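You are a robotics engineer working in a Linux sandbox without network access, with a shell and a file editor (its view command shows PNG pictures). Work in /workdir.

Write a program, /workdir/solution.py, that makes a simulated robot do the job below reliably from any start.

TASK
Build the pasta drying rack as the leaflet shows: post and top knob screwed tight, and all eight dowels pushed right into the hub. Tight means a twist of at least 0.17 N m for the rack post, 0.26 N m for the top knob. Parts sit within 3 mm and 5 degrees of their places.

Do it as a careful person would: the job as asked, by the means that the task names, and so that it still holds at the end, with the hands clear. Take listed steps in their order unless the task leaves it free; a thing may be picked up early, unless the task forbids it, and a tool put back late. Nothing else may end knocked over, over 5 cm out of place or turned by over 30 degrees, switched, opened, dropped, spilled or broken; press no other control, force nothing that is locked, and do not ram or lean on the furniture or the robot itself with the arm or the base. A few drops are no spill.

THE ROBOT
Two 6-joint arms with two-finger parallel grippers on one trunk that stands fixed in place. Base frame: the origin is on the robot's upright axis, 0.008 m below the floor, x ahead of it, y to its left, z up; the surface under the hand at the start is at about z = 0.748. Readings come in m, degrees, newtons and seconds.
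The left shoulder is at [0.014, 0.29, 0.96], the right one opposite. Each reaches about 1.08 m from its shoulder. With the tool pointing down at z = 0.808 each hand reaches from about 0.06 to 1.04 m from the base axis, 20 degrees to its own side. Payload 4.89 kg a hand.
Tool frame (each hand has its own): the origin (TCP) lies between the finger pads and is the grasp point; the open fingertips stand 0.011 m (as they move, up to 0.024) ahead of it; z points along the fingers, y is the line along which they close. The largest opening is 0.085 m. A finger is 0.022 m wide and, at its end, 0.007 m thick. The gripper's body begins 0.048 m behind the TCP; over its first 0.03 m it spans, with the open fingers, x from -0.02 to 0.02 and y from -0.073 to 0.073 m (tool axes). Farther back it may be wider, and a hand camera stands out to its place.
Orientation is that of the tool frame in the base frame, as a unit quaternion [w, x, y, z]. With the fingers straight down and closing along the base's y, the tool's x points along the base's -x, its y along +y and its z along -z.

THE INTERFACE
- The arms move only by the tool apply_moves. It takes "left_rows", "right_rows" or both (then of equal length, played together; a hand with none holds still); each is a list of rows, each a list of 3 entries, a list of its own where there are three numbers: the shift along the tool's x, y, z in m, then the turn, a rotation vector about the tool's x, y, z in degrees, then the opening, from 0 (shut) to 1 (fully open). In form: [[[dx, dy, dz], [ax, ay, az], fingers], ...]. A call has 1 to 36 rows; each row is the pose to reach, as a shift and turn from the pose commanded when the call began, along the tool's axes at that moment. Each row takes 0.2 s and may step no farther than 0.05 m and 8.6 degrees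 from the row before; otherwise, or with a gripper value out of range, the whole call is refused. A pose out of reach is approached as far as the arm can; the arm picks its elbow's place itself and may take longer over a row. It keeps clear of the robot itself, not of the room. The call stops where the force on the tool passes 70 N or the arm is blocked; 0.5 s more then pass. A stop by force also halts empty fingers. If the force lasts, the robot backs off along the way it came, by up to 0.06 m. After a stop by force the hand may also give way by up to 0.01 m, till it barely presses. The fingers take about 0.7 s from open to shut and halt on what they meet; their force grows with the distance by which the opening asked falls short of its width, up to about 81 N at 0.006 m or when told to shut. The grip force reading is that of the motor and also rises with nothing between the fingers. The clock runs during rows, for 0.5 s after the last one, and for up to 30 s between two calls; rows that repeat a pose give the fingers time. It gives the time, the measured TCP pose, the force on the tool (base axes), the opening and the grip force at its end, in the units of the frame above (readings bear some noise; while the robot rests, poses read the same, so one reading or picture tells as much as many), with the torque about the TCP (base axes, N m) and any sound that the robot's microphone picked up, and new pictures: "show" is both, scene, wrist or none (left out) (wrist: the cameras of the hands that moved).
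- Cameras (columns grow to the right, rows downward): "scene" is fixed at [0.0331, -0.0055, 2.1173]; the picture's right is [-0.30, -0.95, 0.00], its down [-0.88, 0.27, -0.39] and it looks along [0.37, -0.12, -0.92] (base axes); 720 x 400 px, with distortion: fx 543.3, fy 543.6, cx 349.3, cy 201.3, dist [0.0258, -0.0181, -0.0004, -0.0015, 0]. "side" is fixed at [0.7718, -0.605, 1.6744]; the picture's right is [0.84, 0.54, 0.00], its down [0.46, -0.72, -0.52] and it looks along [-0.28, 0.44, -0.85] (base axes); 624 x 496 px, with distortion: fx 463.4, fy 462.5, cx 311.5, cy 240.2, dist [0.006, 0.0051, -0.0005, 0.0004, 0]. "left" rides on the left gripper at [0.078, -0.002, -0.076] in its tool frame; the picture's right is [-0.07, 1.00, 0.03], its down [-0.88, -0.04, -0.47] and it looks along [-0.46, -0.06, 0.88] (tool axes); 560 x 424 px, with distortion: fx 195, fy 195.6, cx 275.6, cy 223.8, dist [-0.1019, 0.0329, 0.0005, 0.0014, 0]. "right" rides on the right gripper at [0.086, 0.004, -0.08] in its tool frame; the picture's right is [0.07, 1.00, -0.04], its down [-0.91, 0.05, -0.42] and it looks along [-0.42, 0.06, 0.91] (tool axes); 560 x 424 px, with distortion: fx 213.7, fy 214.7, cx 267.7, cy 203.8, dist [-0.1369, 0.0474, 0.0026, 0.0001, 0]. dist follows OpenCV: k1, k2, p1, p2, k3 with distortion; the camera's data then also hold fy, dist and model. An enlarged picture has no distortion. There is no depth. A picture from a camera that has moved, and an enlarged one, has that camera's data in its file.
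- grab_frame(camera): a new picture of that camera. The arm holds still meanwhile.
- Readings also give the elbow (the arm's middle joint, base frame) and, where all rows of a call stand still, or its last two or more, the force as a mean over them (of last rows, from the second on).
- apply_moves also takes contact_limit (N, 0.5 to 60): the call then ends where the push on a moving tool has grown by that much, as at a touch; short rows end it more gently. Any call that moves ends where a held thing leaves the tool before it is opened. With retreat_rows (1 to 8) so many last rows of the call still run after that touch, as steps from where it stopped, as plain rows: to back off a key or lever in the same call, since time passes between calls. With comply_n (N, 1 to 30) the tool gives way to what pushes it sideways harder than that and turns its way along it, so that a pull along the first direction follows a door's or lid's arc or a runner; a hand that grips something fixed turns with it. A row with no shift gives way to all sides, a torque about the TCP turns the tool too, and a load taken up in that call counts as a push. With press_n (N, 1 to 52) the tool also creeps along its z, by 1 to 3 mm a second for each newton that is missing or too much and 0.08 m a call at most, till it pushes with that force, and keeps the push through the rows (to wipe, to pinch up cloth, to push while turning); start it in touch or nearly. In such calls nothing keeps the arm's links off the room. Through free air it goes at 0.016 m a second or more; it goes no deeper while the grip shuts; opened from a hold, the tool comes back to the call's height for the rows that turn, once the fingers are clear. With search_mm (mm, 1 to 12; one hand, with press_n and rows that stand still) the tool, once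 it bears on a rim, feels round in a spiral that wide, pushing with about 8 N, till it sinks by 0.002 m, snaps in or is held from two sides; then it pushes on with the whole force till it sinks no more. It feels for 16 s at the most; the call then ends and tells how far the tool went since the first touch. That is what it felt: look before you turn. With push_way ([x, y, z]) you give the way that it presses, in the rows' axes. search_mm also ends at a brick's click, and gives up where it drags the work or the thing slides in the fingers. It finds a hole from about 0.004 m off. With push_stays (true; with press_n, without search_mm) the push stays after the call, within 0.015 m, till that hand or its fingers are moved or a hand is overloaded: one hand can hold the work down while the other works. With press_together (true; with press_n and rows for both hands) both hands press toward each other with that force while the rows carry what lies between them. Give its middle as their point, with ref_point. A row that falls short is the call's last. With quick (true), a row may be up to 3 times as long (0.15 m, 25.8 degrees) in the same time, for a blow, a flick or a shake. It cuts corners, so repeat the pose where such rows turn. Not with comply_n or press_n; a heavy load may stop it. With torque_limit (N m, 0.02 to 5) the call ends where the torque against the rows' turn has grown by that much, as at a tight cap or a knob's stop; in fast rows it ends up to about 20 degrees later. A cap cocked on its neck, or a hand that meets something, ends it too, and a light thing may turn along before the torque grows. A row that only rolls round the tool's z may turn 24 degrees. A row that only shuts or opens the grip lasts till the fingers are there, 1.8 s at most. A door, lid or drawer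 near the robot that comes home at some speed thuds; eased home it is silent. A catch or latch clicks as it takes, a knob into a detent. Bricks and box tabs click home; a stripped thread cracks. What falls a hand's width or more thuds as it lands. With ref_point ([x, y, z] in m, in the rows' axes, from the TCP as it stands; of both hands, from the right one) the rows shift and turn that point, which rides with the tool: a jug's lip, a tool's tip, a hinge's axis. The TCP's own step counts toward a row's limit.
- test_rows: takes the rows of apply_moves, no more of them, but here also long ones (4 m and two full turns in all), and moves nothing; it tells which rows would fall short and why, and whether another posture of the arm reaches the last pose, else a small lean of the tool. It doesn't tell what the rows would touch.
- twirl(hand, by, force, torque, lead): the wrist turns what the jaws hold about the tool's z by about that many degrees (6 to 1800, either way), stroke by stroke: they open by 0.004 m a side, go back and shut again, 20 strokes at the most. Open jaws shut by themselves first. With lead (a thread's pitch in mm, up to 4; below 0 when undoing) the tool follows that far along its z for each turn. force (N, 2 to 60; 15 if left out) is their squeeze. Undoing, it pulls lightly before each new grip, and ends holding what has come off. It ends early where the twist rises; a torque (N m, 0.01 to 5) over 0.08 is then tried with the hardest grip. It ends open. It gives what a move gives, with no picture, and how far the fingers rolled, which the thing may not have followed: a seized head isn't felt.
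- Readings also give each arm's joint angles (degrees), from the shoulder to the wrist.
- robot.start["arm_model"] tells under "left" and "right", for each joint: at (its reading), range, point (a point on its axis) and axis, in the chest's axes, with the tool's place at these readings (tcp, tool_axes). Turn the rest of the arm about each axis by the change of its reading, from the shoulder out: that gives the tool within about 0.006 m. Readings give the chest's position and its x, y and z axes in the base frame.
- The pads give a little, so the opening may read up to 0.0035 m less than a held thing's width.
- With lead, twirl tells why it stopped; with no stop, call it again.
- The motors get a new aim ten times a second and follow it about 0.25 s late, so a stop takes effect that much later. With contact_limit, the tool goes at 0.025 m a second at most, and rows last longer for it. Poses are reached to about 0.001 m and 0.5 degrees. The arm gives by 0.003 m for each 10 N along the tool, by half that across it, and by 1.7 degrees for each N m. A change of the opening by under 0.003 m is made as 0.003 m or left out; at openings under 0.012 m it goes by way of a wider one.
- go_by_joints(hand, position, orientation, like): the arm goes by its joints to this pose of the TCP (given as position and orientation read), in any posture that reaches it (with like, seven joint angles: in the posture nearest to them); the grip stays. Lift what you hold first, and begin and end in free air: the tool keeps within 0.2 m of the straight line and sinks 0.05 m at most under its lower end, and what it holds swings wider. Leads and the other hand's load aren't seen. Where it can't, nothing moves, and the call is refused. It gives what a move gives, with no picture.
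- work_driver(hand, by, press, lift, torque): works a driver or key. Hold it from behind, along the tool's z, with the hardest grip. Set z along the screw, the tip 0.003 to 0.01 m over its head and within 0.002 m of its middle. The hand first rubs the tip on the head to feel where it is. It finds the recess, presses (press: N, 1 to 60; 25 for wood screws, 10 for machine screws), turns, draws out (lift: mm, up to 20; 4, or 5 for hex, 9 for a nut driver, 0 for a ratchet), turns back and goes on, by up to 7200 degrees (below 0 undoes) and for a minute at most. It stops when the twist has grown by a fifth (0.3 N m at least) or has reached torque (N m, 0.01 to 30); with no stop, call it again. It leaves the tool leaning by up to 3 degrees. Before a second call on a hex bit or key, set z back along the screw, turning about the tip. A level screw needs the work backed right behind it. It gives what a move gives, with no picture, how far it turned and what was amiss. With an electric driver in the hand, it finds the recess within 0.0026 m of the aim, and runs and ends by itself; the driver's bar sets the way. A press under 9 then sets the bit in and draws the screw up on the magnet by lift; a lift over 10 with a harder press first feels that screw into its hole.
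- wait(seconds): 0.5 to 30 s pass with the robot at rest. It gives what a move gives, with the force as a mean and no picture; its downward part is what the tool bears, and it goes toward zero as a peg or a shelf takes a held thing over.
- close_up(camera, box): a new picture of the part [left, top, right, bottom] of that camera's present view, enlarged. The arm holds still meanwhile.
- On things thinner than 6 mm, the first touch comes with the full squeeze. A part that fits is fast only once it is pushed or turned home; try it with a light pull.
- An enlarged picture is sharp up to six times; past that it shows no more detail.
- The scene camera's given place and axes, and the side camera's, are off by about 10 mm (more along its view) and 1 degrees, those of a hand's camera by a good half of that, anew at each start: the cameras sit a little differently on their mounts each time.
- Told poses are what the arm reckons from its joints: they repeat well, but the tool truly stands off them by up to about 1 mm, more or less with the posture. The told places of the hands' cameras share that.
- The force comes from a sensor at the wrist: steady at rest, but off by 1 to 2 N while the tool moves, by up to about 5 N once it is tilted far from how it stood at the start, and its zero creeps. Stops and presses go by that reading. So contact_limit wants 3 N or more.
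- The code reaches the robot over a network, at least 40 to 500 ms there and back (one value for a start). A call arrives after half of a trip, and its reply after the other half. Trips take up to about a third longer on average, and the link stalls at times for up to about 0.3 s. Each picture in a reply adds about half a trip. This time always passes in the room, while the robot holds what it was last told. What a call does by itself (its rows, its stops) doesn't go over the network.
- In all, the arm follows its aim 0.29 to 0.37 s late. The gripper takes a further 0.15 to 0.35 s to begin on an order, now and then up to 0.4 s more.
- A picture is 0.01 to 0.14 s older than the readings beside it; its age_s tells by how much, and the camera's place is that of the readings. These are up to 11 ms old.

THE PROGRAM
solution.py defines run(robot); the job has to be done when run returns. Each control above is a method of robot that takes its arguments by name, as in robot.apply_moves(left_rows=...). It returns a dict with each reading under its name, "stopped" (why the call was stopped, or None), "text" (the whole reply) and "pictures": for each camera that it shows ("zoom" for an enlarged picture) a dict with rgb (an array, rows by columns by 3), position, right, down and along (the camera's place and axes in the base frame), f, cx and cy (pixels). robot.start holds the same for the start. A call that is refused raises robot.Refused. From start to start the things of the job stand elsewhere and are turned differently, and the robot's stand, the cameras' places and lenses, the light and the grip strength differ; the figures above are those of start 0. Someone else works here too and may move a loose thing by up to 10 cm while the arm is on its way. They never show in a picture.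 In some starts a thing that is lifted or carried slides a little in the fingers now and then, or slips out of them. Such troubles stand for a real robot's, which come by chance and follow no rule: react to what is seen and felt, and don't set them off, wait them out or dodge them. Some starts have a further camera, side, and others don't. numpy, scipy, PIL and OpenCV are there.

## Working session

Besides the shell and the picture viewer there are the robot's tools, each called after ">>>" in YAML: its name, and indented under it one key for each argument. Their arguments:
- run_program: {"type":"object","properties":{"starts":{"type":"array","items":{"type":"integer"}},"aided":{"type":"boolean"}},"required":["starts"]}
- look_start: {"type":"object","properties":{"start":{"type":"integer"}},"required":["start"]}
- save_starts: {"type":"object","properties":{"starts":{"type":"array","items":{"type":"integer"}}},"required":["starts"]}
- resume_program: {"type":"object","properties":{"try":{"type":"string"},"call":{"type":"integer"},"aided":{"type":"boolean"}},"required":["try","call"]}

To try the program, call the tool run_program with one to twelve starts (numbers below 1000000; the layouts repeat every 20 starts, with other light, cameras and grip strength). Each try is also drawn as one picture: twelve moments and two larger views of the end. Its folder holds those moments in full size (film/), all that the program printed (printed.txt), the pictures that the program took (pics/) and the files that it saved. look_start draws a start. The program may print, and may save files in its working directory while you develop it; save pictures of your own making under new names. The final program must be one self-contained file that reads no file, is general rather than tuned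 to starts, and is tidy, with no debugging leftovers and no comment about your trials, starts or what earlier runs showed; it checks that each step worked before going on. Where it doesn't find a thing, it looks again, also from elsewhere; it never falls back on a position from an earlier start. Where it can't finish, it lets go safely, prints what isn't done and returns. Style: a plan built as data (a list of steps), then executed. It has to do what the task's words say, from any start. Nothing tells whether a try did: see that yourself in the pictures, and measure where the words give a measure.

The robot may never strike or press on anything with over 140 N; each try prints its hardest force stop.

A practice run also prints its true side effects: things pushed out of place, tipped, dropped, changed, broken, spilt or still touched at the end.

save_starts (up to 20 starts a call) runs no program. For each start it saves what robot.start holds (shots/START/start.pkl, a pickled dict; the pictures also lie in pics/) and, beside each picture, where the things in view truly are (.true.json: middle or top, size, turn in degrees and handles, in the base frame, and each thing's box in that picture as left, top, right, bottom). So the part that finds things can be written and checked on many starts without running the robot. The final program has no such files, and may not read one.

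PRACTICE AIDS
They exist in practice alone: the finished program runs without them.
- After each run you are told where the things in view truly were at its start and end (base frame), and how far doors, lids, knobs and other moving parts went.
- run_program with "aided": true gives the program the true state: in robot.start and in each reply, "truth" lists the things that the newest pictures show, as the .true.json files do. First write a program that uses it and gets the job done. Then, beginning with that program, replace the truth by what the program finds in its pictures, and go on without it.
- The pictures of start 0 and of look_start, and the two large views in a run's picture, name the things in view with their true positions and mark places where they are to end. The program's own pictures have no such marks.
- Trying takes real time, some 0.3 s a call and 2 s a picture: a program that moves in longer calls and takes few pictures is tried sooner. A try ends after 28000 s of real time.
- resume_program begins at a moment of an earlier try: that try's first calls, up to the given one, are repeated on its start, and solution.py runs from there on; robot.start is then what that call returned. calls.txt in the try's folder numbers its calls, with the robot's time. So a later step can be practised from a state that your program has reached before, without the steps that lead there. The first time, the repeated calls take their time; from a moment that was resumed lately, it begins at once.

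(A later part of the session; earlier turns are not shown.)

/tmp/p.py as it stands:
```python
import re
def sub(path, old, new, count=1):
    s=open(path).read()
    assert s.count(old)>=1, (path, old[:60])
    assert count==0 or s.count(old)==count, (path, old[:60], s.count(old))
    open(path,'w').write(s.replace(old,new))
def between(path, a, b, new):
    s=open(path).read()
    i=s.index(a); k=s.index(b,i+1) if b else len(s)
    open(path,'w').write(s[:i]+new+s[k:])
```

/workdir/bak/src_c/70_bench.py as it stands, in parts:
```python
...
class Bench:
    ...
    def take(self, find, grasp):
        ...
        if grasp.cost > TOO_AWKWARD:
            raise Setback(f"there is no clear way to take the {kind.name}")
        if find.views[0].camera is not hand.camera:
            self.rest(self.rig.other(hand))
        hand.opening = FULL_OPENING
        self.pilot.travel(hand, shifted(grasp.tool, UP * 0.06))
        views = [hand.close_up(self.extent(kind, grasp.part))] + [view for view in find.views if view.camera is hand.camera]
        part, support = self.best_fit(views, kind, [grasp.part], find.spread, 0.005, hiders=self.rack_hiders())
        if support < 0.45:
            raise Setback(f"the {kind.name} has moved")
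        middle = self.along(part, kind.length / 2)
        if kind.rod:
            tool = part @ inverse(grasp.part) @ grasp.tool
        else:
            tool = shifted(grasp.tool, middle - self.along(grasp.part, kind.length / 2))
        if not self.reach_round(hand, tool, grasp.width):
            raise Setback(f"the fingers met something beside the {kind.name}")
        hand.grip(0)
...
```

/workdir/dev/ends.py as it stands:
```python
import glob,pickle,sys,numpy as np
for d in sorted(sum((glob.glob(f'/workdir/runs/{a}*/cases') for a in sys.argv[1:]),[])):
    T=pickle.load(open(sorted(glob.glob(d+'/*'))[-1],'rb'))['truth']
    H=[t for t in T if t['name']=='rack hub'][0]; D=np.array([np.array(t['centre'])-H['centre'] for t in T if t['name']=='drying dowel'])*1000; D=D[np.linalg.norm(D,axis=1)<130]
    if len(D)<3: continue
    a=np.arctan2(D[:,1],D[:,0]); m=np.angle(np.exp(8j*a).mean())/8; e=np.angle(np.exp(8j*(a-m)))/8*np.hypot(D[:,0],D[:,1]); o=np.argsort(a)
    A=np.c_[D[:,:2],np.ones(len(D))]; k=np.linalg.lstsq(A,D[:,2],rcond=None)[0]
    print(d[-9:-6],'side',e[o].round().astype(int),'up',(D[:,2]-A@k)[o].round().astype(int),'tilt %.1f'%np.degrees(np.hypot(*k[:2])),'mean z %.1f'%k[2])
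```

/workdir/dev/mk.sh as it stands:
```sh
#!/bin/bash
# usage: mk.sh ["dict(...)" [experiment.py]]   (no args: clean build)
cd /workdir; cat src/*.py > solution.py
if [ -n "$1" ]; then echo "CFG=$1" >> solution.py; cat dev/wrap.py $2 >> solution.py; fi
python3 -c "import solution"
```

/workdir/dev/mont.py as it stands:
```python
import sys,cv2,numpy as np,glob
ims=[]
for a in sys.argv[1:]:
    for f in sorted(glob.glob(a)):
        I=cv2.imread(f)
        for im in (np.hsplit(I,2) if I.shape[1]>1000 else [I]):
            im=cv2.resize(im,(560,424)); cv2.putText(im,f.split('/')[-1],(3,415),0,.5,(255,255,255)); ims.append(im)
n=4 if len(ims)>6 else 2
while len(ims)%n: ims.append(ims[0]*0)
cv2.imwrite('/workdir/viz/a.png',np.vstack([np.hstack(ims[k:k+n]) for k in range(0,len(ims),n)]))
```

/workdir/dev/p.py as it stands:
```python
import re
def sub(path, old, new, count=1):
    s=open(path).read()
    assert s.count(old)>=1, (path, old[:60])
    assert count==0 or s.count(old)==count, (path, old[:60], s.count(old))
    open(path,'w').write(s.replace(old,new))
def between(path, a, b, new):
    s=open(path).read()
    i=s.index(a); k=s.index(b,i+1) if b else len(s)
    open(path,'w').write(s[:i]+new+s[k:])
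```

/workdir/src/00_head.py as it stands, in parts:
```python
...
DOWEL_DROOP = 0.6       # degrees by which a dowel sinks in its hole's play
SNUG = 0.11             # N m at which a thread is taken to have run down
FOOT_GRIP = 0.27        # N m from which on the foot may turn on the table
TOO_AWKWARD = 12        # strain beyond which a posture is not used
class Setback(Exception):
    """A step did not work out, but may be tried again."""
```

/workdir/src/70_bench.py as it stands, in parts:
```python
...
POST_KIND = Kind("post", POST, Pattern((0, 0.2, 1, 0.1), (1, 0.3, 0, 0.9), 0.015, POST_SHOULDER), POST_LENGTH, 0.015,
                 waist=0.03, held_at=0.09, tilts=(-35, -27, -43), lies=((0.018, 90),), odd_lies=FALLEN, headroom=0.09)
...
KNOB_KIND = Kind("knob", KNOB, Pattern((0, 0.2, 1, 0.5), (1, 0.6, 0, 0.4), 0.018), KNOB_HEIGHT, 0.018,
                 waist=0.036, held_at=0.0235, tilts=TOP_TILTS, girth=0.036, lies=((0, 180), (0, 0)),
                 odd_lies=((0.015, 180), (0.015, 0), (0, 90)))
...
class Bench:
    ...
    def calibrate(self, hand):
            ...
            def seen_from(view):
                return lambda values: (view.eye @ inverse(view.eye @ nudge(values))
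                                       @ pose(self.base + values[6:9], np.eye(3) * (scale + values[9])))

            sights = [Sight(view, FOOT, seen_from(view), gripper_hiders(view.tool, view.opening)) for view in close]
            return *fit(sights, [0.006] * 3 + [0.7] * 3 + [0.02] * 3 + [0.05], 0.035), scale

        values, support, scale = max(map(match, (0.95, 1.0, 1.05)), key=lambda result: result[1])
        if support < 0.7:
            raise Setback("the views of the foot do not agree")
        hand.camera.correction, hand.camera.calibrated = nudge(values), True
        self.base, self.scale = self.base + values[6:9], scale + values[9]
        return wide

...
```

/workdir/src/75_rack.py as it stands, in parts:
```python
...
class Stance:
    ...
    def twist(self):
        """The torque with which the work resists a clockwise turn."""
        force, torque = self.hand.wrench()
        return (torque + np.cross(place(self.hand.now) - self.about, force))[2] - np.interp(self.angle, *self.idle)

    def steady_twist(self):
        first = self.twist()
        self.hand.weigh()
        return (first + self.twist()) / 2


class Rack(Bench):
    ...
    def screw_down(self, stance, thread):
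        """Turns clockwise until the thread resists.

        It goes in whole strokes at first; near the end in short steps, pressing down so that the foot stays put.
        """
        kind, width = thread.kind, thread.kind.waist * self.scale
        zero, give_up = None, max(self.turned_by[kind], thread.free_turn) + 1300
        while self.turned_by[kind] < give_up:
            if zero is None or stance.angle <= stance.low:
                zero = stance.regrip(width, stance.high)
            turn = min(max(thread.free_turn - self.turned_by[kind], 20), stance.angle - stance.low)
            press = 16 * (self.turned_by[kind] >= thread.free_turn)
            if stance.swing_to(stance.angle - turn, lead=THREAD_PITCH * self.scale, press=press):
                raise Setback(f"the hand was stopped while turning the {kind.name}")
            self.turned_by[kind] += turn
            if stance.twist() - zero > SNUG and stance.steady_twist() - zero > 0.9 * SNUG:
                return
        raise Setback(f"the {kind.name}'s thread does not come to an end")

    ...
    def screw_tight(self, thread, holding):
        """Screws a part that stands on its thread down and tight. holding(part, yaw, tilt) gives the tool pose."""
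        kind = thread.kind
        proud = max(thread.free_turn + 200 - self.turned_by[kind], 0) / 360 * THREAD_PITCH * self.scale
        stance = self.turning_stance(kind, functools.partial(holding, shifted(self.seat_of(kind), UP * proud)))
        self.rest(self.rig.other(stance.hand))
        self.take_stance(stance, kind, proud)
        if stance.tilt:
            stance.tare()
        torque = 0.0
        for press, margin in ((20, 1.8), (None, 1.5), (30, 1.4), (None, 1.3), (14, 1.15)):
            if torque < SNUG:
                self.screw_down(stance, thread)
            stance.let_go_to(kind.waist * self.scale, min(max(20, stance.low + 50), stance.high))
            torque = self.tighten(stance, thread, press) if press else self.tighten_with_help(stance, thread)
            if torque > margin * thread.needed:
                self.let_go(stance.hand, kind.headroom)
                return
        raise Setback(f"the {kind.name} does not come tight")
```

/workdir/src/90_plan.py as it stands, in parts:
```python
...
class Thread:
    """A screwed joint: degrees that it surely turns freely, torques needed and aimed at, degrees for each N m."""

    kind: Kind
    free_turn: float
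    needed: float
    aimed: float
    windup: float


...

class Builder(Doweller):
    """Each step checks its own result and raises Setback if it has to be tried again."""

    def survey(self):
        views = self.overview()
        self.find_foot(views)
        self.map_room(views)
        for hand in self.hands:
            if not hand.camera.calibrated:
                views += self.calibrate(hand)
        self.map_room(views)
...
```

View /workdir/viz/a.png

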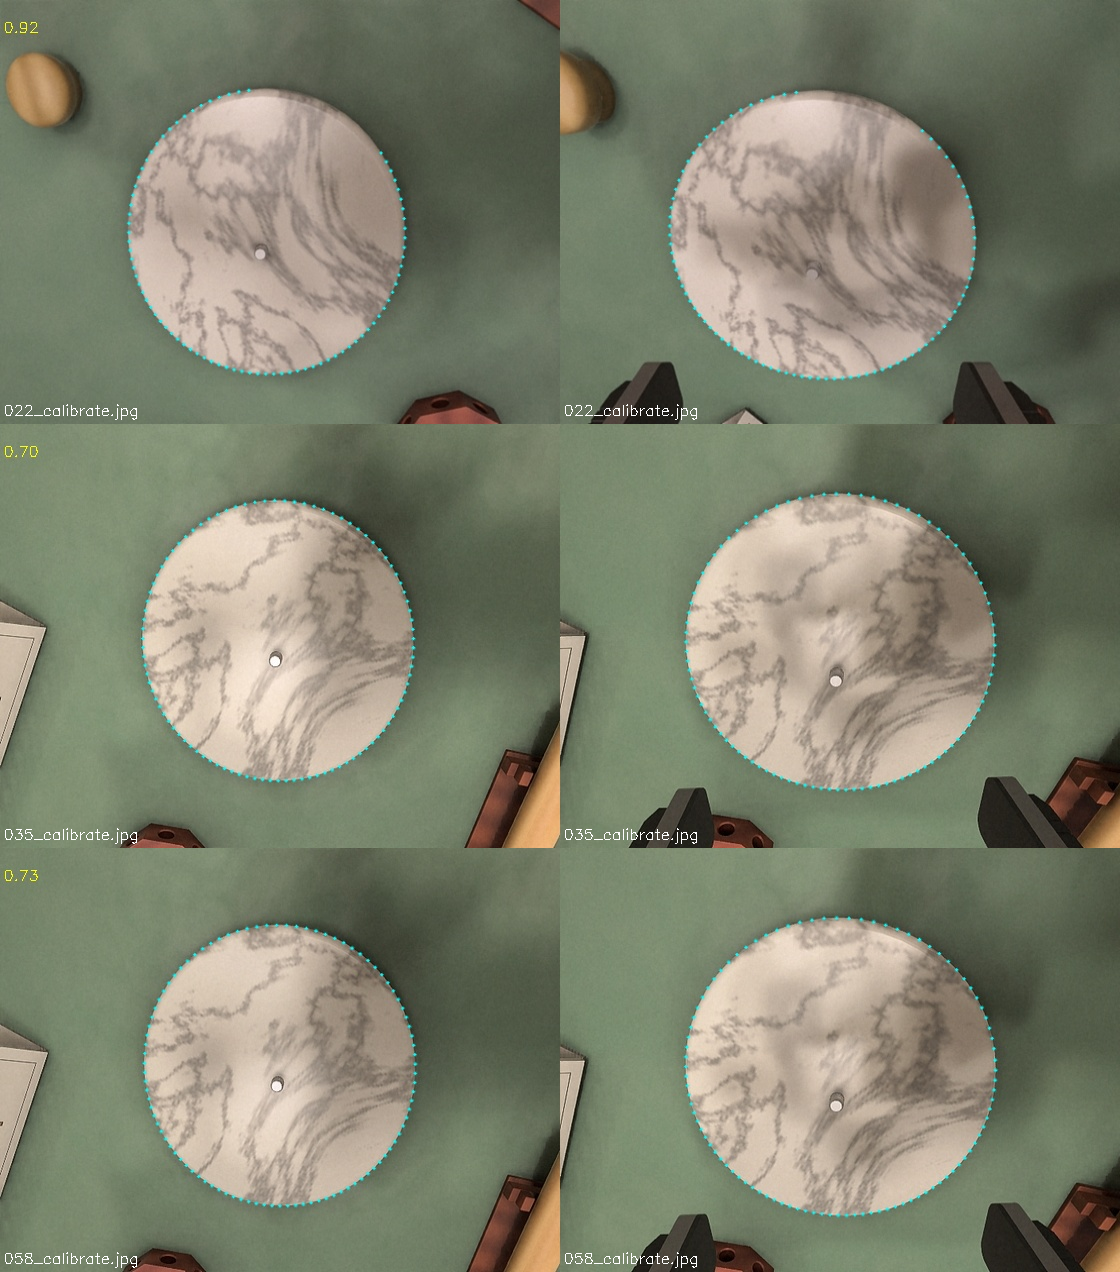

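```bash
cd /workdir/runs/049_start139/pics && ls | grep -E "^0(2[3-9]|3[0-5])_zoom.png" ; python3 /workdir/dev/mont.py $(ls | grep -E "^0(2[3-9]|3[0-5])_zoom.png" | tail -3) $(ls | grep -E "^01[0-9]_zoom.png" | sed -n 3p); cd /workdir; sed -n '/^def fit/,$p' src/40_fit.py; sed -n '/def support/,/^$/p' src/40_fit.py; grep -n "^FOOT" -A1 src/42_shapes.py
```

```text
025_zoom.png
027_zoom.png
032_zoom.png
def fit(sights, spread, reach, most_leeway=0.0025):
    """Finds the parameters, each expected within its spread of zero, that lay all shapes on their edges.

    Returns them with the share of the outline that lies on an edge, in the worst of the sights.
    """
    spread = np.array(spread, float)
    values = np.zeros(len(spread))
    for number, leeway in enumerate(np.minimum((0.0025, 0.002, 0.0012, 0.0007, 0.0004, 0.0003), most_leeway)):
        for sight in sights:
            sight.scan(values, 2.5 * leeway if number else reach)
            sight.match(0 if number else sight.best_shift(), leeway)
        for round_ in range(4):
            stiffness, pull = np.eye(len(spread)), -values / spread
            for sight in sights:
                misfit = sight.misfit(values)
                slope = np.array([sight.misfit(values + step) - misfit for step in np.diag(spread * 1e-3)]) * 1e3
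                doubt = 1 + (misfit / sight.tolerance) ** 2 if number or round_ else 1
                weight = sight.trust / doubt ** 2 * 60 / len(misfit)
                stiffness += (slope * weight) @ slope.T
                pull -= slope @ (weight * misfit)
            values = values + spread * np.linalg.solve(stiffness, pull)
    return values, min(sight.support(values) for sight in sights)

    def support(self, values):
        return float(np.mean(self.trust * (np.abs(self.misfit(values)) < 1 + 0.0003 * self.density)))

4:FOOT_TOP, FOOT_STUD = 0.022, 0.032
5-FERRULE, POST_SHOULDER, POST_LENGTH = 0.014, 0.22, 0.269
--
11:FOOT = [Solid([(0.0848, 0.002), (0.0848, 0.019), (0.0844, 0.0205), (0.0833, 0.0216), (0.082, FOOT_TOP)],
12-              sides=96, traced_from=1, spacing=0.006)]
```

View /workdir/viz/a.png

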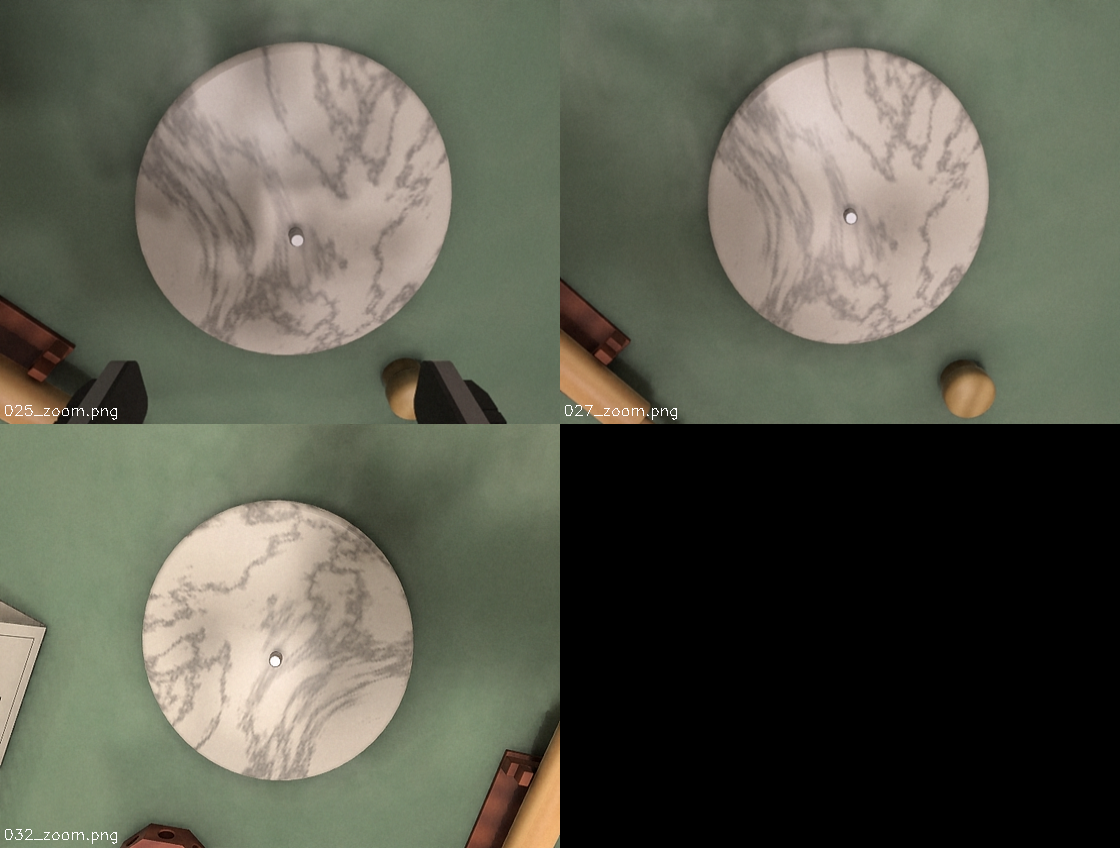

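```bash
cd /workdir && cat > dev/t.py <<'E'
from p import *
sub('src/70_bench.py','''        if support < 0.7:
            raise Setback("the views of the foot''','''        if support < 0.45:
            raise Setback("the views of the foot''')
E
python3 dev/t.py; dev/mk.sh "dict(fails=6)"; df -h /workdir | tail -1
```

```text
/dev/vda        252G  8.6G   73G  11% /
```

>>> run_program:
  starts: [153,139]
  aided: true

```text
start 153: the program ran to its end; ended at 2116 s after 1139 calls; force stops 0; side effects: none; picture: runs/051_start153/film.png
truly, at the start (base frame, m): marble foot middle [0.865, -0.033, 0.756], turned -83.0 degrees; rack hub middle [0.875, 0.174, 0.76], turned -111.0 degrees; drying dowel middle [0.777, 0.399, 0.765], turned -86.0 degrees; drying dowel middle [0.784, 0.354, 0.765], turned -86.0 degrees; drying dowel middle [0.79, 0.309, 0.765], turned -86.0 degrees; drying dowel middle [0.787, 0.264, 0.765], turned -86.0 degrees; drying dowel middle [0.839, -0.24, 0.765], turned -69.0 degrees; drying dowel middle [0.858, -0.281, 0.765], turned -69.0 degrees; drying dowel middle [0.868, -0.325, 0.765], turned -69.0 degrees; drying dowel middle [0.888, -0.366, 0.765], turned -69.0 degrees; rack post middle [0.695, -0.002, 0.774], turned -168.0 degrees; top knob middle [0.941, -0.131, 0.757], turned 115.0 degrees; post cradle middle [0.688, 0.022, 0.755], turned 12.0 degrees; dowel cradle middle [0.863, -0.303, 0.751], turned -69.0 degrees; dowel cradle middle [0.785, 0.331, 0.751], turned -86.0 degrees
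truly, at the end (base frame, m): marble foot middle [0.865, -0.03, 0.756], turned -100.0 degrees; rack hub middle [0.865, -0.031, 1.014], turned -129.0 degrees; drying dowel middle [0.965, -0.021, 1.005], turned 95.0 degrees; drying dowel middle [0.854, 0.069, 1.005], turned -174.0 degrees; drying dowel middle [0.874, -0.131, 1.005], turned 4.0 degrees; drying dowel middle [0.765, -0.042, 1.003], turned -84.0 degrees; drying dowel middle [0.928, 0.048, 1.003], turned 141.0 degrees; drying dowel middle [0.786, 0.032, 1.003], turned -129.0 degrees; drying dowel middle [0.803, -0.11, 1.003], turned -39.0 degrees; drying dowel middle [0.944, -0.094, 1.003], turned 51.0 degrees; rack post middle [0.865, -0.03, 0.904], turned -180.0 degrees; top knob middle [0.865, -0.03, 1.053], turned -145.0 degrees
Trying to put the top knob where the dowels will not overhang it: the knob has moved
The rack is built.

start 139: the program ran to its end; ended at 1372 s after 843 calls; force stops 0; side effects: none; picture: runs/051_start139/film.png
truly, at the start (base frame, m): marble foot middle [0.649, 0.013, 0.761], turned 178.0 degrees; rack hub middle [0.66, 0.216, 0.766], turned 61.0 degrees; drying dowel middle [0.521, 0.439, 0.77], turned -82.0 degrees; drying dowel middle [0.531, 0.395, 0.77], turned -82.0 degrees; drying dowel middle [0.54, 0.35, 0.77], turned -82.0 degrees; drying dowel middle [0.541, 0.304, 0.77], turned -82.0 degrees; drying dowel middle [0.6, -0.242, 0.77], turned -75.0 degrees; drying dowel middle [0.615, -0.284, 0.77], turned -75.0 degrees; drying dowel middle [0.621, -0.33, 0.77], turned -75.0 degrees; drying dowel middle [0.636, -0.372, 0.77], turned -75.0 degrees; rack post middle [0.427, 0.046, 0.779], turned 14.0 degrees; top knob middle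 [0.673, -0.144, 0.762], turned -83.0 degrees; dowel cradle middle [0.534, 0.372, 0.757], turned -82.0 degrees; dowel cradle middle [0.618, -0.307, 0.757], turned -75.0 degrees; leaflet middle [0.907, 0.265, 0.873], turned -94.0 degrees; post cradle middle [0.422, 0.072, 0.76], turned 14.0 degrees
truly, at the end (base frame, m): marble foot middle [0.653, 0.012, 0.761], turned 173.0 degrees; rack hub middle [0.653, 0.012, 1.021], turned 99.0 degrees; drying dowel middle [0.571, 0.072, 1.012], turned -126.0 degrees; drying dowel middle [0.713, 0.093, 1.012], turned 144.0 degrees; drying dowel middle [0.734, -0.048, 1.012], turned 54.0 degrees; drying dowel middle [0.593, -0.07, 1.011], turned -36.0 degrees; drying dowel middle [0.553, -0.004, 1.01], turned -81.0 degrees; drying dowel middle [0.668, -0.088, 1.01], turned 8.0 degrees; drying dowel middle [0.638, 0.112, 1.011], turned 8.0 degrees; drying dowel middle [0.753, 0.027, 1.012], turned 99.0 degrees; rack post middle [0.653, 0.012, 0.91], turned 89.0 degrees; top knob middle [0.653, 0.012, 1.06], turned -14.0 degrees
The rack is built.
```

```bash
cd /workdir && cat > dev/tw.sh <<'E'
#!/bin/bash
# compact twist log
for r in "$@"; do echo "## $r"; awk '/STEP 3 |STEP 15/{p=1; printf "\n"} /STEP 4 |STEP 16/{p=0} p&&/stance/{printf "%s t%s %s %s: ",$4,$6,$7,$8} p&&/tare/{$1="";$2="";printf "%s ",$0} p&&/twist/{s=$4; sub(/0\./,"",s); printf "%s ",s} p&&/screw_down/{printf "<down %s> ",$5} p&&/hold_foot/{printf "<help> "} p&&/ tighten /{printf "<T %.2f> ",$4} p&&/PRINT/{printf "<%s> ",$0}' $r/log.txt; echo; done
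E
chmod +x dev/tw.sh; dev/tw.sh runs/051_start153 runs/051_start139; grep -E "pushed|locate dowel" runs/051_start139/log.txt | cut -c1-130; python3 dev/ends.py 051
```

```text
## runs/051_start153

right t20 -70 70:   tare [ 0.07 -0. -0.04 -0.13 -0.08 -0.14 -0.08] 08 05 01 05 02 -02 01 -01 06 08 09 07 04 17 17 18 <down 1250.0> 18 25 26 28 26 34 31 31 31 <T 0.33> 
right t20 -50 50:   tare [ 0.08 0.03 -0.04 -0.05 -0.11 -0.07] 03 08 04 02 04 08 04 06 03 01 07 11 11 12 <down 1290> 01 -04 04 04 04 04 01 02 04 -03 -01 05 00 03 <T 0.04> 06 03 01 -01 08 05 10 09 05 09 06 10 10 05 06 02 06 -01 03 09 06 03 01 00 11 11 11 <down 2110> <help> -01 01 02 -00 02 04 01 02 05 -01 -02 02 -04 -00 <T 0.03> 02 04 06 02 -01 03 -01 05 43 43 31 <down 2290> 47 49 47 <T 0.48> 
## runs/051_start139

right t0 -180 160: 02 04 02 03 04 04 03 03 04 04 03 05 04 04 07 23 23 21 <down 1380.0> 22 14 16 04 20 20 28 38 42 44 <T 0.43> 
right t0 -180 160: 02 02 02 03 01 02 02 03 02 03 01 02 01 01 02 -00 02 01 01 01 01 -00 01 02 01 -00 01 27 27 20 <down 2150> 14 38 51 44 39 <T 0.48> 
[175 344s] locate dowel at [ 616 -285  769] ax [0.961 0.275 0.011] sup 1.00 err [ 0.6 -0.5 -1.2] true yaw -75.0 tilt 90 1
[206 392s] pushed 30.5 of 25.2 sliding 27 home False
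[234 430s] pushed 23.8 of 23.0 sliding 27 home True
[247 450s] locate dowel at [ 601 -243  769] ax [0.962 0.274 0.012] sup 1.00 err [ 0.8 -0.7 -0.7] true yaw -75.0 tilt 90 1
[276 494s] pushed 29.8 of 25.2 sliding 26 home False
[308 540s] pushed 23.4 of 22.7 sliding 36 home True
[323 561s] locate dowel at [ 622 -332  769] ax [0.96  0.279 0.014] sup 1.00 err [ 0.4 -0.9 -1.1] true yaw -74.0 tilt 90 1
[350 615s] pushed 29.6 of 24.7 sliding 23 home False
[377 651s] pushed 23.3 of 22.7 sliding 23 home True
[390 671s] locate dowel at [ 638 -374  769] ax [0.96  0.28  0.012] sup 1.00 err [ 0.6 -0.7 -0.9] true yaw -74.0 tilt 90 1
[417 714s] pushed 30.2 of 25.2 sliding 24 home False
[444 750s] pushed 24.3 of 23.3 sliding 24 home True
[470 791s] locate dowel at [541 303 770] ax [0.988 0.152 0.008] sup 1.00 err [ 0.  -0.5 -0.2] true yaw -82.0 tilt 90 1
[498 836s] pushed 29.8 of 25.3 sliding 27 home False
[526 873s] pushed 24.4 of 23.5 sliding 27 home True
[539 892s] locate dowel at [541 349 769] ax [0.988 0.152 0.012] sup 1.00 err [ 1.  -0.8 -0.6] true yaw -82.0 tilt 90 1
[567 935s] pushed 30.7 of 25.1 sliding 26 home False
[596 973s] pushed 23.7 of 22.8 sliding 26 home True
[609 993s] locate dowel at [531 394 770] ax [0.988 0.153 0.011] sup 1.00 err [ 0.5 -0.6 -0.5] true yaw -82.0 tilt 90 1
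[640 1040s] pushed 31.0 of 25.2 sliding 26 home False
[668 1078s] pushed 24.5 of 23.3 sliding 26 home True
[681 1098s] locate dowel at [522 439 769] ax [0.988 0.152 0.008] sup 1.00 err [ 1.  -1.1 -0.5] true yaw -82.0 tilt 90 1
[711 1145s] pushed 31.8 of 25.0 sliding 27 home False
[738 1180s] pushed 23.5 of 23.2 sliding 27 home True
139 side [1 1 0 0 0 0 0 0] up [ 0  0 -1  0  0  0 -1  1] tilt 0.7 mean z -9.3
153 side [ 0  0 -2  0 -1  1  1  0] up [ 0 -1  2 -2  1 -2  2 -1] tilt 0.6 mean z -9.4
```

```bash
cd /workdir && cat > dev/t.py <<'E'
from p import *
f='src/75_rack.py'
sub(f,"stance.twist() - zero > SNUG and stance.steady_twist() - zero > 0.9 * SNUG","stance.twist() - zero > thread.snug and stance.steady_twist() - zero > thread.snug")
sub(f,"if torque < SNUG:","if torque < thread.snug:")
sub('src/00_head.py',"SNUG = 0.11             # N m at which a thread is taken to have run down\n","")
f='src/90_plan.py'
between(f,'    """A screwed joint: degrees','\n\nclass Builder','''    """A screwed joint."""

    kind: Kind
    free_turn: float    # degrees that it surely turns freely
    snug: float         # N m at which it is taken to have run down
    needed: float       # N m that count as tight
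    aimed: float        # N m that are tried for
    windup: float       # degrees for each N m


POST_THREAD = Thread(POST_KIND, free_turn=1150, snug=0.11, needed=0.17, aimed=0.42, windup=8)
KNOB_THREAD = Thread(KNOB_KIND, free_turn=1700, snug=0.135, needed=0.26, aimed=0.65, windup=25)
''')
E
python3 dev/t.py; grep -n SNUG src/*.py; sed -n 1,24p src/90_plan.py; dev/mk.sh "dict(fails=8)"; cp -r src bak/src_e
```

```text
# ---------------------------------------------------------------- the steps of the leaflet

@dataclass(frozen=True)
class Thread:
    """A screwed joint."""

    kind: Kind
    free_turn: float    # degrees that it surely turns freely
    snug: float         # N m at which it is taken to have run down
    needed: float       # N m that count as tight
    aimed: float        # N m that are tried for
    windup: float       # degrees for each N m


POST_THREAD = Thread(POST_KIND, free_turn=1150, snug=0.11, needed=0.17, aimed=0.42, windup=8)
KNOB_THREAD = Thread(KNOB_KIND, free_turn=1700, snug=0.135, needed=0.26, aimed=0.65, windup=25)


class Builder(Doweller):
    """Each step checks its own result and raises Setback if it has to be tried again."""

    def survey(self):
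        views = self.overview()
```

>>> run_program:
  starts: [138,140,142,144,146,149,151,152,154,156]
  aided: true

```text
start 138: the program ran to its end; ended at 1463 s after 677 calls; force stops 0; side effects: none; picture: runs/052_start138/film.png
truly, at the start (base frame, m): marble foot middle [0.581, 0.202, 0.751], turned -92.0 degrees; rack hub middle [0.487, 0.336, 0.755], turned 13.0 degrees; drying dowel middle [0.424, 0.548, 0.759], turned -50.0 degrees; drying dowel middle [0.456, 0.515, 0.759], turned -50.0 degrees; drying dowel middle [0.488, 0.482, 0.759], turned -50.0 degrees; drying dowel middle [0.512, 0.443, 0.759], turned -50.0 degrees; drying dowel middle [0.734, -0.028, 0.759], turned -102.0 degrees; drying dowel middle [0.728, -0.072, 0.759], turned -102.0 degrees; drying dowel middle [0.712, -0.116, 0.759], turned -102.0 degrees; drying dowel middle [0.705, -0.16, 0.759], turned -102.0 degrees; rack post middle [0.406, 0.206, 0.769], turned -170.0 degrees; top knob middle [0.762, 0.087, 0.752], turned -145.0 degrees; leaflet middle [0.847, 0.406, 0.861], turned -73.0 degrees; dowel cradle middle [0.471, 0.497, 0.746], turned -50.0 degrees; dowel cradle middle [0.72, -0.094, 0.746], turned -102.0 degrees; post cradle middle [0.401, 0.232, 0.75], turned 10.0 degrees
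truly, at the end (base frame, m): marble foot middle [0.582, 0.203, 0.751], turned -96.0 degrees; rack hub middle [0.582, 0.203, 1.011], turned 149.0 degrees; drying dowel middle [0.68, 0.227, 1.001], turned -76.0 degrees; drying dowel middle [0.558, 0.302, 1.0], turned 14.0 degrees; drying dowel middle [0.483, 0.179, 1.0], turned 104.0 degrees; drying dowel middle [0.607, 0.105, 1.0], turned -166.0 degrees; drying dowel middle [0.634, 0.29, 1.002], turned -31.0 degrees; drying dowel middle [0.495, 0.256, 1.001], turned 59.0 degrees; drying dowel middle [0.669, 0.151, 1.002], turned -121.0 degrees; drying dowel middle [0.53, 0.116, 1.003], turned -31.0 degrees; rack post middle [0.582, 0.203, 0.9], turned -83.0 degrees; top knob middle [0.582, 0.203, 1.05], turned -104.0 degrees
The rack is built.

start 140: the program ran to its end; ended at 1307 s after 742 calls; force stops 0; side effects: none; picture: runs/052_start140/film.png
truly, at the start (base frame, m): marble foot middle [0.659, -0.197, 0.765], turned 9.0 degrees; rack hub middle [0.574, -0.019, 0.77], turned -90.0 degrees; drying dowel middle [0.656, 0.264, 0.774], turned -134.0 degrees; drying dowel middle [0.626, 0.228, 0.774], turned -134.0 degrees; drying dowel middle [0.595, 0.192, 0.774], turned -134.0 degrees; drying dowel middle [0.558, 0.164, 0.774], turned -134.0 degrees; drying dowel middle [0.439, -0.394, 0.774], turned -71.0 degrees; drying dowel middle [0.458, -0.438, 0.774], turned -71.0 degrees; drying dowel middle [0.466, -0.483, 0.774], turned -71.0 degrees; drying dowel middle [0.484, -0.526, 0.774], turned -71.0 degrees; rack post middle [0.455, -0.06, 0.784], turned 18.0 degrees; top knob middle [0.634, -0.382, 0.766], turned 11.0 degrees; tumbler middle [0.577, -0.676, 0.794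], turned 122.0 degrees; balsamic bottle middle [0.73, -0.597, 0.824], turned 98.0 degrees; dowel cradle middle [0.462, -0.46, 0.76], turned -71.0 degrees; post cradle middle [0.448, -0.034, 0.764], turned 18.0 degrees
truly, at the end (base frame, m): marble foot middle [0.661, -0.195, 0.765], turned -13.0 degrees; rack hub middle [0.661, -0.195, 1.032], turned -72.0 degrees; drying dowel middle [0.63, -0.096, 1.022], turned -163.0 degrees; drying dowel middle [0.76, -0.164, 1.021], turned -72.0 degrees; drying dowel middle [0.692, -0.294, 1.022], turned -162.0 degrees; drying dowel middle [0.562, -0.227, 1.021], turned -72.0 degrees; drying dowel middle [0.614, -0.288, 1.02], turned 153.0 degrees; drying dowel middle [0.568, -0.149, 1.02], turned 63.0 degrees; drying dowel middle [0.708, -0.103, 1.02], turned -26.0 degrees; drying dowel middle [0.754, -0.242, 1.021], turned -116.0 degrees; rack post middle [0.661, -0.195, 0.917], turned 141.0 degrees; top knob middle [0.661, -0.195, 1.072], turned -64.0 degrees; dowel cradle middle [0.462, -0.46, 0.76], turned -71.0 degrees
The rack is built.

start 142: the program ran to its end; ended at 1292 s after 704 calls; force stops 0; side effects: none; picture: runs/052_start142/film.png
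truly, at the start (base frame, m): marble foot middle [0.572, -0.246, 0.764], turned 64.0 degrees; rack hub middle [0.507, -0.018, 0.768], turned -88.0 degrees; drying dowel middle [0.683, 0.142, 0.772], turned -76.0 degrees; drying dowel middle [0.696, 0.102, 0.772], turned -76.0 degrees; drying dowel middle [0.709, 0.061, 0.772], turned -76.0 degrees; drying dowel middle [0.713, 0.018, 0.772], turned -76.0 degrees; drying dowel middle [0.407, -0.48, 0.772], turned -138.0 degrees; drying dowel middle [0.378, -0.51, 0.772], turned -138.0 degrees; drying dowel middle [0.342, -0.535, 0.772], turned -138.0 degrees; drying dowel middle [0.313, -0.565, 0.772], turned -138.0 degrees; rack post middle [0.434, -0.275, 0.781], turned -13.0 degrees; top knob middle [0.609, -0.463, 0.765], turned 29.0 degrees; dowel cradle middle [0.36, -0.523, 0.76], turned -138.0 degrees; dowel cradle middle [0.701, 0.081, 0.76], turned -76.0 degrees; post cradle middle [0.44, -0.251, 0.763], turned -13.0 degrees; pink salt rock middle [0.504, -0.751, 0.803], turned 52.0 degrees
truly, at the end (base frame, m): marble foot middle [0.574, -0.244, 0.764], turned 62.0 degrees; rack hub middle [0.573, -0.244, 1.008], turned 27.0 degrees; drying dowel middle [0.658, -0.201, 0.999], turned 117.0 degrees; drying dowel middle [0.531, -0.16, 0.999], turned -153.0 degrees; drying dowel middle [0.617, -0.329, 0.999], turned 27.0 degrees; drying dowel middle [0.489, -0.287, 0.999], turned -63.0 degrees; drying dowel middle [0.483, -0.216, 0.998], turned 72.0 degrees; drying dowel middle [0.545, -0.335, 0.997], turned 162.0 degrees; drying dowel middle [0.602, -0.154, 0.998], turned -17.0 degrees; drying dowel middle [0.664, -0.273, 0.999], turned -107.0 degrees; rack post middle [0.574, -0.244, 0.903], turned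 119.0 degrees; top knob middle [0.574, -0.244, 1.045], turned 71.0 degrees
Trying to slide the hub onto the post: the fingers did not close on the hub
The rack is built.

start 144: the program ran to its end; ended at 1075 s after 689 calls; force stops 0; side effects: none; picture: runs/052_start144/film.png
truly, at the start (base frame, m): marble foot middle [0.731, 0.085, 0.755], turned -178.0 degrees; rack hub middle [0.777, 0.263, 0.759], turned 91.0 degrees; drying dowel middle [0.513, 0.382, 0.763], turned -80.0 degrees; drying dowel middle [0.524, 0.339, 0.763], turned -80.0 degrees; drying dowel middle [0.535, 0.295, 0.763], turned -80.0 degrees; drying dowel middle [0.536, 0.25, 0.763], turned -80.0 degrees; drying dowel middle [0.748, -0.154, 0.763], turned -62.0 degrees; drying dowel middle [0.771, -0.19, 0.763], turned -62.0 degrees; drying dowel middle [0.787, -0.234, 0.763], turned -62.0 degrees; drying dowel middle [0.81, -0.272, 0.763], turned -62.0 degrees; rack post middle [0.549, 0.07, 0.772], turned -156.0 degrees; top knob middle [0.867, 0.032, 0.756], turned 67.0 degrees; dowel cradle middle [0.528, 0.316, 0.75], turned -80.0 degrees; leaflet middle [0.93, 0.322, 0.868], turned -78.0 degrees; post cradle middle [0.537, 0.093, 0.754], turned 25.0 degrees; dowel cradle middle [0.779, -0.212, 0.75], turned -62.0 degrees
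truly, at the end (base frame, m): marble foot middle [0.734, 0.088, 0.755], turned 168.0 degrees; rack hub middle [0.734, 0.087, 1.01], turned 124.0 degrees; drying dowel middle [0.652, 0.031, 1.001], turned -56.0 degrees; drying dowel middle [0.678, 0.17, 1.001], turned -146.0 degrees; drying dowel middle [0.79, 0.005, 1.0], turned 34.0 degrees; drying dowel middle [0.817, 0.143, 1.0], turned 124.0 degrees; drying dowel middle [0.715, -0.01, 0.999], turned -11.0 degrees; drying dowel middle [0.832, 0.068, 0.999], turned -101.0 degrees; drying dowel middle [0.753, 0.185, 1.0], turned -12.0 degrees; drying dowel middle [0.637, 0.107, 1.0], turned -101.0 degrees; rack post middle [0.734, 0.088, 0.901], turned -119.0 degrees; top knob middle [0.734, 0.088, 1.048], turned -158.0 degrees
Trying to slide the hub onto the post: the hub slipped out of the left hand
Trying to push dowel 5 into the hub: the dowel is not where it was seen
The rack is built.

start 146: the program ran to its end; ended at 1416 s after 791 calls; force stops 0; side effects: none; picture: runs/052_start146/film.png
truly, at the start (base frame, m): marble foot middle [0.564, 0.118, 0.755], turned -164.0 degrees; rack hub middle [0.6, 0.281, 0.758], turned -9.0 degrees; drying dowel middle [0.519, 0.585, 0.762], turned -104.0 degrees; drying dowel middle [0.512, 0.545, 0.762], turned -104.0 degrees; drying dowel middle [0.505, 0.504, 0.762], turned -104.0 degrees; drying dowel middle [0.489, 0.466, 0.762], turned -104.0 degrees; drying dowel middle [0.641, -0.124, 0.762], turned -110.0 degrees; drying dowel middle [0.63, -0.162, 0.762], turned -110.0 degrees; drying dowel middle [0.611, -0.2, 0.762], turned -110.0 degrees; drying dowel middle [0.599, -0.239, 0.762], turned -110.0 degrees; rack post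 middle [0.364, 0.173, 0.771], turned -12.0 degrees; top knob middle [0.635, -0.046, 0.756], turned -89.0 degrees; leaflet middle [0.747, 0.509, 0.88], turned -80.0 degrees; dowel cradle middle [0.621, -0.181, 0.75], turned -110.0 degrees; chilli oil bottle middle [0.804, 0.09, 0.84], turned -86.0 degrees; dowel cradle middle [0.507, 0.524, 0.75], turned -104.0 degrees
truly, at the end (base frame, m): marble foot middle [0.566, 0.124, 0.755], turned 169.0 degrees; rack hub middle [0.566, 0.124, 0.99], turned -139.0 degrees; drying dowel middle [0.506, 0.193, 0.983], turned -139.0 degrees; drying dowel middle [0.497, 0.063, 0.981], turned -49.0 degrees; drying dowel middle [0.626, 0.054, 0.982], turned 41.0 degrees; drying dowel middle [0.635, 0.184, 0.982], turned 131.0 degrees; drying dowel middle [0.657, 0.117, 0.98], turned -94.0 degrees; drying dowel middle [0.573, 0.215, 0.98], turned -4.0 degrees; drying dowel middle [0.559, 0.032, 0.98], turned 176.0 degrees; drying dowel middle [0.474, 0.13, 0.98], turned -94.0 degrees; rack post middle [0.566, 0.124, 0.889], turned -134.0 degrees; top knob middle [0.566, 0.124, 1.025], turned 61.0 degrees
The rack is built.

start 149: the program ran to its end; ended at 1282 s after 726 calls; force stops 0; side effects: none; picture: runs/052_start149/film.png
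truly, at the start (base frame, m): marble foot middle [0.749, -0.065, 0.747], turned -76.0 degrees; rack hub middle [0.833, 0.144, 0.751], turned -101.0 degrees; drying dowel middle [0.689, 0.344, 0.755], turned -97.0 degrees; drying dowel middle [0.686, 0.303, 0.755], turned -97.0 degrees; drying dowel middle [0.684, 0.262, 0.755], turned -97.0 degrees; drying dowel middle [0.673, 0.222, 0.755], turned -97.0 degrees; drying dowel middle [0.551, -0.336, 0.755], turned -90.0 degrees; drying dowel middle [0.553, -0.376, 0.755], turned -90.0 degrees; drying dowel middle [0.547, -0.418, 0.755], turned -90.0 degrees; drying dowel middle [0.55, -0.459, 0.755], turned -90.0 degrees; rack post middle [0.518, -0.16, 0.763], turned 167.0 degrees; top knob middle [0.857, -0.259, 0.748], turned 135.0 degrees; dowel cradle middle [0.55, -0.397, 0.743], turned -90.0 degrees; dowel cradle middle [0.684, 0.282, 0.743], turned -97.0 degrees; post cradle middle [0.523, -0.137, 0.746], turned -13.0 degrees; balsamic bottle middle [0.524, 0.454, 0.808], turned -179.0 degrees
truly, at the end (base frame, m): marble foot middle [0.753, -0.063, 0.747], turned -108.0 degrees; rack hub middle [0.753, -0.063, 0.983], turned 39.0 degrees; drying dowel middle [0.662, -0.053, 0.974], turned 84.0 degrees; drying dowel middle [0.763, 0.029, 0.973], turned -6.0 degrees; drying dowel middle [0.844, -0.073, 0.973], turned -97.0 degrees; drying dowel middle [0.743, -0.154, 0.973], turned -7.0 degrees; drying dowel middle [0.811, -0.134, 0.974], turned 39.0 degrees; drying dowel middle [0.824, -0.005, 0.974], turned 129.0 degrees; drying dowel middle [0.695, 0.008, 0.974], turned -141.0 degrees; drying dowel middle [0.682, -0.121, 0.974], turned 129.0 degrees; rack post middle [0.753, -0.063, 0.882], turned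 -75.0 degrees; top knob middle [0.753, -0.063, 1.018], turned -4.0 degrees; balsamic bottle middle [0.524, 0.454, 0.808], turned -179.0 degrees
Trying to slide the hub onto the post: the fingers did not close on the hub
The rack is built.

start 151: the program ran to its end; ended at 1169 s after 711 calls; force stops 0; side effects: none; picture: runs/052_start151/film.png
truly, at the start (base frame, m): marble foot middle [0.601, 0.043, 0.754], turned -13.0 degrees; rack hub middle [0.605, 0.243, 0.758], turned -129.0 degrees; drying dowel middle [0.441, 0.465, 0.762], turned -114.0 degrees; drying dowel middle [0.427, 0.426, 0.762], turned -114.0 degrees; drying dowel middle [0.412, 0.387, 0.762], turned -114.0 degrees; drying dowel middle [0.39, 0.352, 0.762], turned -114.0 degrees; drying dowel middle [0.628, -0.14, 0.762], turned -88.0 degrees; drying dowel middle [0.633, -0.18, 0.762], turned -88.0 degrees; drying dowel middle [0.628, -0.223, 0.762], turned -88.0 degrees; drying dowel middle [0.632, -0.263, 0.762], turned -88.0 degrees; rack post middle [0.333, 0.032, 0.771], turned 26.0 degrees; top knob middle [0.647, -0.083, 0.755], turned 15.0 degrees; leaflet middle [0.815, 0.289, 0.881], turned -83.0 degrees; dowel cradle middle [0.63, -0.202, 0.75], turned -88.0 degrees; dowel cradle middle [0.418, 0.407, 0.75], turned -114.0 degrees; chilli oil bottle middle [0.85, -0.037, 0.84], turned -147.0 degrees
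truly, at the end (base frame, m): marble foot middle [0.604, 0.044, 0.754], turned -157.0 degrees; rack hub middle [0.603, 0.044, 0.992], turned -45.0 degrees; drying dowel middle [0.669, 0.11, 0.984], turned -45.0 degrees; drying dowel middle [0.669, -0.022, 0.983], turned -135.0 degrees; drying dowel middle [0.537, -0.021, 0.983], turned 135.0 degrees; drying dowel middle [0.538, 0.11, 0.983], turned 45.0 degrees; drying dowel middle [0.696, 0.043, 0.983], turned 89.0 degrees; drying dowel middle [0.511, 0.045, 0.984], turned -91.0 degrees; drying dowel middle [0.604, 0.137, 0.982], turned 180.0 degrees; drying dowel middle [0.602, -0.049, 0.984], turned 0.0 degrees; rack post middle [0.604, 0.044, 0.89], turned -139.0 degrees; top knob middle [0.604, 0.044, 1.028], turned 179.0 degrees
The rack is built.

start 152: the program ran to its end; ended at 1213 s after 628 calls; force stops 0; side effects: none; picture: runs/052_start152/film.png
truly, at the start (base frame, m): marble foot middle [0.623, -0.215, 0.753], turned -111.0 degrees; rack hub middle [0.701, -0.023, 0.756], turned -84.0 degrees; drying dowel middle [0.477, 0.151, 0.76], turned -69.0 degrees; drying dowel middle [0.495, 0.114, 0.76], turned -69.0 degrees; drying dowel middle [0.513, 0.076, 0.76], turned -69.0 degrees; drying dowel middle [0.522, 0.035, 0.76], turned -69.0 degrees; drying dowel middle [0.435, -0.448, 0.76], turned -133.0 degrees; drying dowel middle [0.409, -0.48, 0.76], turned -133.0 degrees; drying dowel middle [0.376, -0.507, 0.76], turned -133.0 degrees; drying dowel middle [0.349, -0.539, 0.76], turned -133.0 degrees; rack post middle [0.437, -0.153, 0.769], turned 17.0 degrees; top knob middle [0.559, -0.349, 0.754], turned -59.0 degrees; dowel cradle middle [0.393, -0.493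, 0.748], turned -133.0 degrees; post cradle middle [0.431, -0.13, 0.752], turned 17.0 degrees; spray bottle middle [0.713, 0.14, 0.872], turned 66.0 degrees; dowel cradle middle [0.502, 0.094, 0.748], turned -69.0 degrees
truly, at the end (base frame, m): marble foot middle [0.625, -0.214, 0.753], turned -138.0 degrees; rack hub middle [0.626, -0.215, 0.99], turned -18.0 degrees; drying dowel middle [0.537, -0.186, 0.981], turned -108.0 degrees; drying dowel middle [0.654, -0.127, 0.981], turned 162.0 degrees; drying dowel middle [0.713, -0.244, 0.98], turned 71.0 degrees; drying dowel middle [0.597, -0.303, 0.981], turned -18.0 degrees; drying dowel middle [0.668, -0.297, 0.981], turned -153.0 degrees; drying dowel middle [0.708, -0.172, 0.982], turned -63.0 degrees; drying dowel middle [0.583, -0.132, 0.982], turned 27.0 degrees; drying dowel middle [0.543, -0.257, 0.982], turned 117.0 degrees; rack post middle [0.625, -0.214, 0.888], turned -162.0 degrees; top knob middle [0.625, -0.214, 1.026], turned -56.0 degrees
The rack is built.

start 154: the program ran to its end; ended at 1155 s after 736 calls; force stops 0; side effects: none; picture: runs/052_start154/film.png
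truly, at the start (base frame, m): marble foot middle [0.66, 0.137, 0.754], turned -74.0 degrees; rack hub middle [0.548, 0.339, 0.759], turned -47.0 degrees; drying dowel middle [0.627, 0.572, 0.763], turned -90.0 degrees; drying dowel middle [0.63, 0.528, 0.763], turned -90.0 degrees; drying dowel middle [0.633, 0.484, 0.763], turned -90.0 degrees; drying dowel middle [0.627, 0.44, 0.763], turned -90.0 degrees; drying dowel middle [0.58, -0.119, 0.763], turned -52.0 degrees; drying dowel middle [0.608, -0.15, 0.763], turned -52.0 degrees; drying dowel middle [0.632, -0.189, 0.763], turned -52.0 degrees; drying dowel middle [0.661, -0.221, 0.763], turned -52.0 degrees; rack post middle [0.472, 0.173, 0.772], turned 3.0 degrees; top knob middle [0.732, -0.023, 0.756], turned 53.0 degrees; dowel cradle middle [0.62, -0.17, 0.75], turned -52.0 degrees; chilli oil bottle middle [0.865, -0.112, 0.839], turned -57.0 degrees; tumbler middle [0.75, -0.349, 0.784], turned -127.0 degrees; post cradle middle [0.472, 0.198, 0.753], turned 3.0 degrees
truly, at the end (base frame, m): marble foot middle [0.67, 0.129, 0.754], turned 176.0 degrees; rack hub middle [0.67, 0.129, 1.005], turned 55.0 degrees; drying dowel middle [0.725, 0.21, 0.996], turned 145.0 degrees; drying dowel middle [0.75, 0.073, 0.996], turned 55.0 degrees; drying dowel middle [0.614, 0.049, 0.996], turned -35.0 degrees; drying dowel middle [0.59, 0.185, 0.996], turned -125.0 degrees; drying dowel middle [0.653, 0.226, 0.995], turned -170.0 degrees; drying dowel middle [0.766, 0.147, 0.995], turned 100.0 degrees; drying dowel middle [0.573, 0.112, 0.995], turned -80.0 degrees; drying dowel middle [0.687, 0.033, 0.995], turned 10.0 degrees; rack post middle [0.67, 0.129, 0.898], turned 24.0 degrees; top knob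 middle [0.67, 0.129, 1.043], turned -7.0 degrees
The rack is built.

start 156: the program ran to its end; ended at 1192 s after 710 calls; force stops 0; side effects: none; picture: runs/052_start156/film.png
truly, at the start (base frame, m): marble foot middle [0.701, 0.089, 0.75], turned -90.0 degrees; rack hub middle [0.584, 0.283, 0.754], turned 32.0 degrees; drying dowel middle [0.615, 0.504, 0.758], turned -64.0 degrees; drying dowel middle [0.637, 0.466, 0.758], turned -64.0 degrees; drying dowel middle [0.66, 0.427, 0.758], turned -64.0 degrees; drying dowel middle [0.674, 0.385, 0.758], turned -64.0 degrees; drying dowel middle [0.696, -0.151, 0.758], turned -113.0 degrees; drying dowel middle [0.681, -0.193, 0.758], turned -113.0 degrees; drying dowel middle [0.657, -0.232, 0.758], turned -113.0 degrees; drying dowel middle [0.642, -0.274, 0.758], turned -113.0 degrees; rack post middle [0.557, 0.039, 0.767], turned 177.0 degrees; top knob middle [0.838, 0.04, 0.751], turned -168.0 degrees; dowel cradle middle [0.648, 0.445, 0.745], turned -64.0 degrees; dowel cradle middle [0.669, -0.213, 0.745], turned -113.0 degrees; leaflet middle [0.913, 0.382, 0.862], turned -83.0 degrees; post cradle middle [0.557, 0.064, 0.749], turned -3.0 degrees
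truly, at the end (base frame, m): marble foot middle [0.706, 0.087, 0.75], turned 159.0 degrees; rack hub middle [0.706, 0.087, 1.004], turned -36.0 degrees; drying dowel middle [0.626, 0.146, 0.995], turned 53.0 degrees; drying dowel middle [0.765, 0.167, 0.995], turned -36.0 degrees; drying dowel middle [0.647, 0.008, 0.994], turned -37.0 degrees; drying dowel middle [0.786, 0.029, 0.994], turned 53.0 degrees; drying dowel middle [0.721, -0.011, 0.993], turned -171.0 degrees; drying dowel middle [0.608, 0.072, 0.994], turned 99.0 degrees; drying dowel middle [0.804, 0.102, 0.994], turned -82.0 degrees; drying dowel middle [0.691, 0.185, 0.993], turned -171.0 degrees; rack post middle [0.706, 0.087, 0.895], turned 83.0 degrees; top knob middle [0.706, 0.087, 1.042], turned 55.0 degrees; chilli oil bottle middle [0.437, 0.563, 0.834], turned 42.0 degrees
The rack is built.
```

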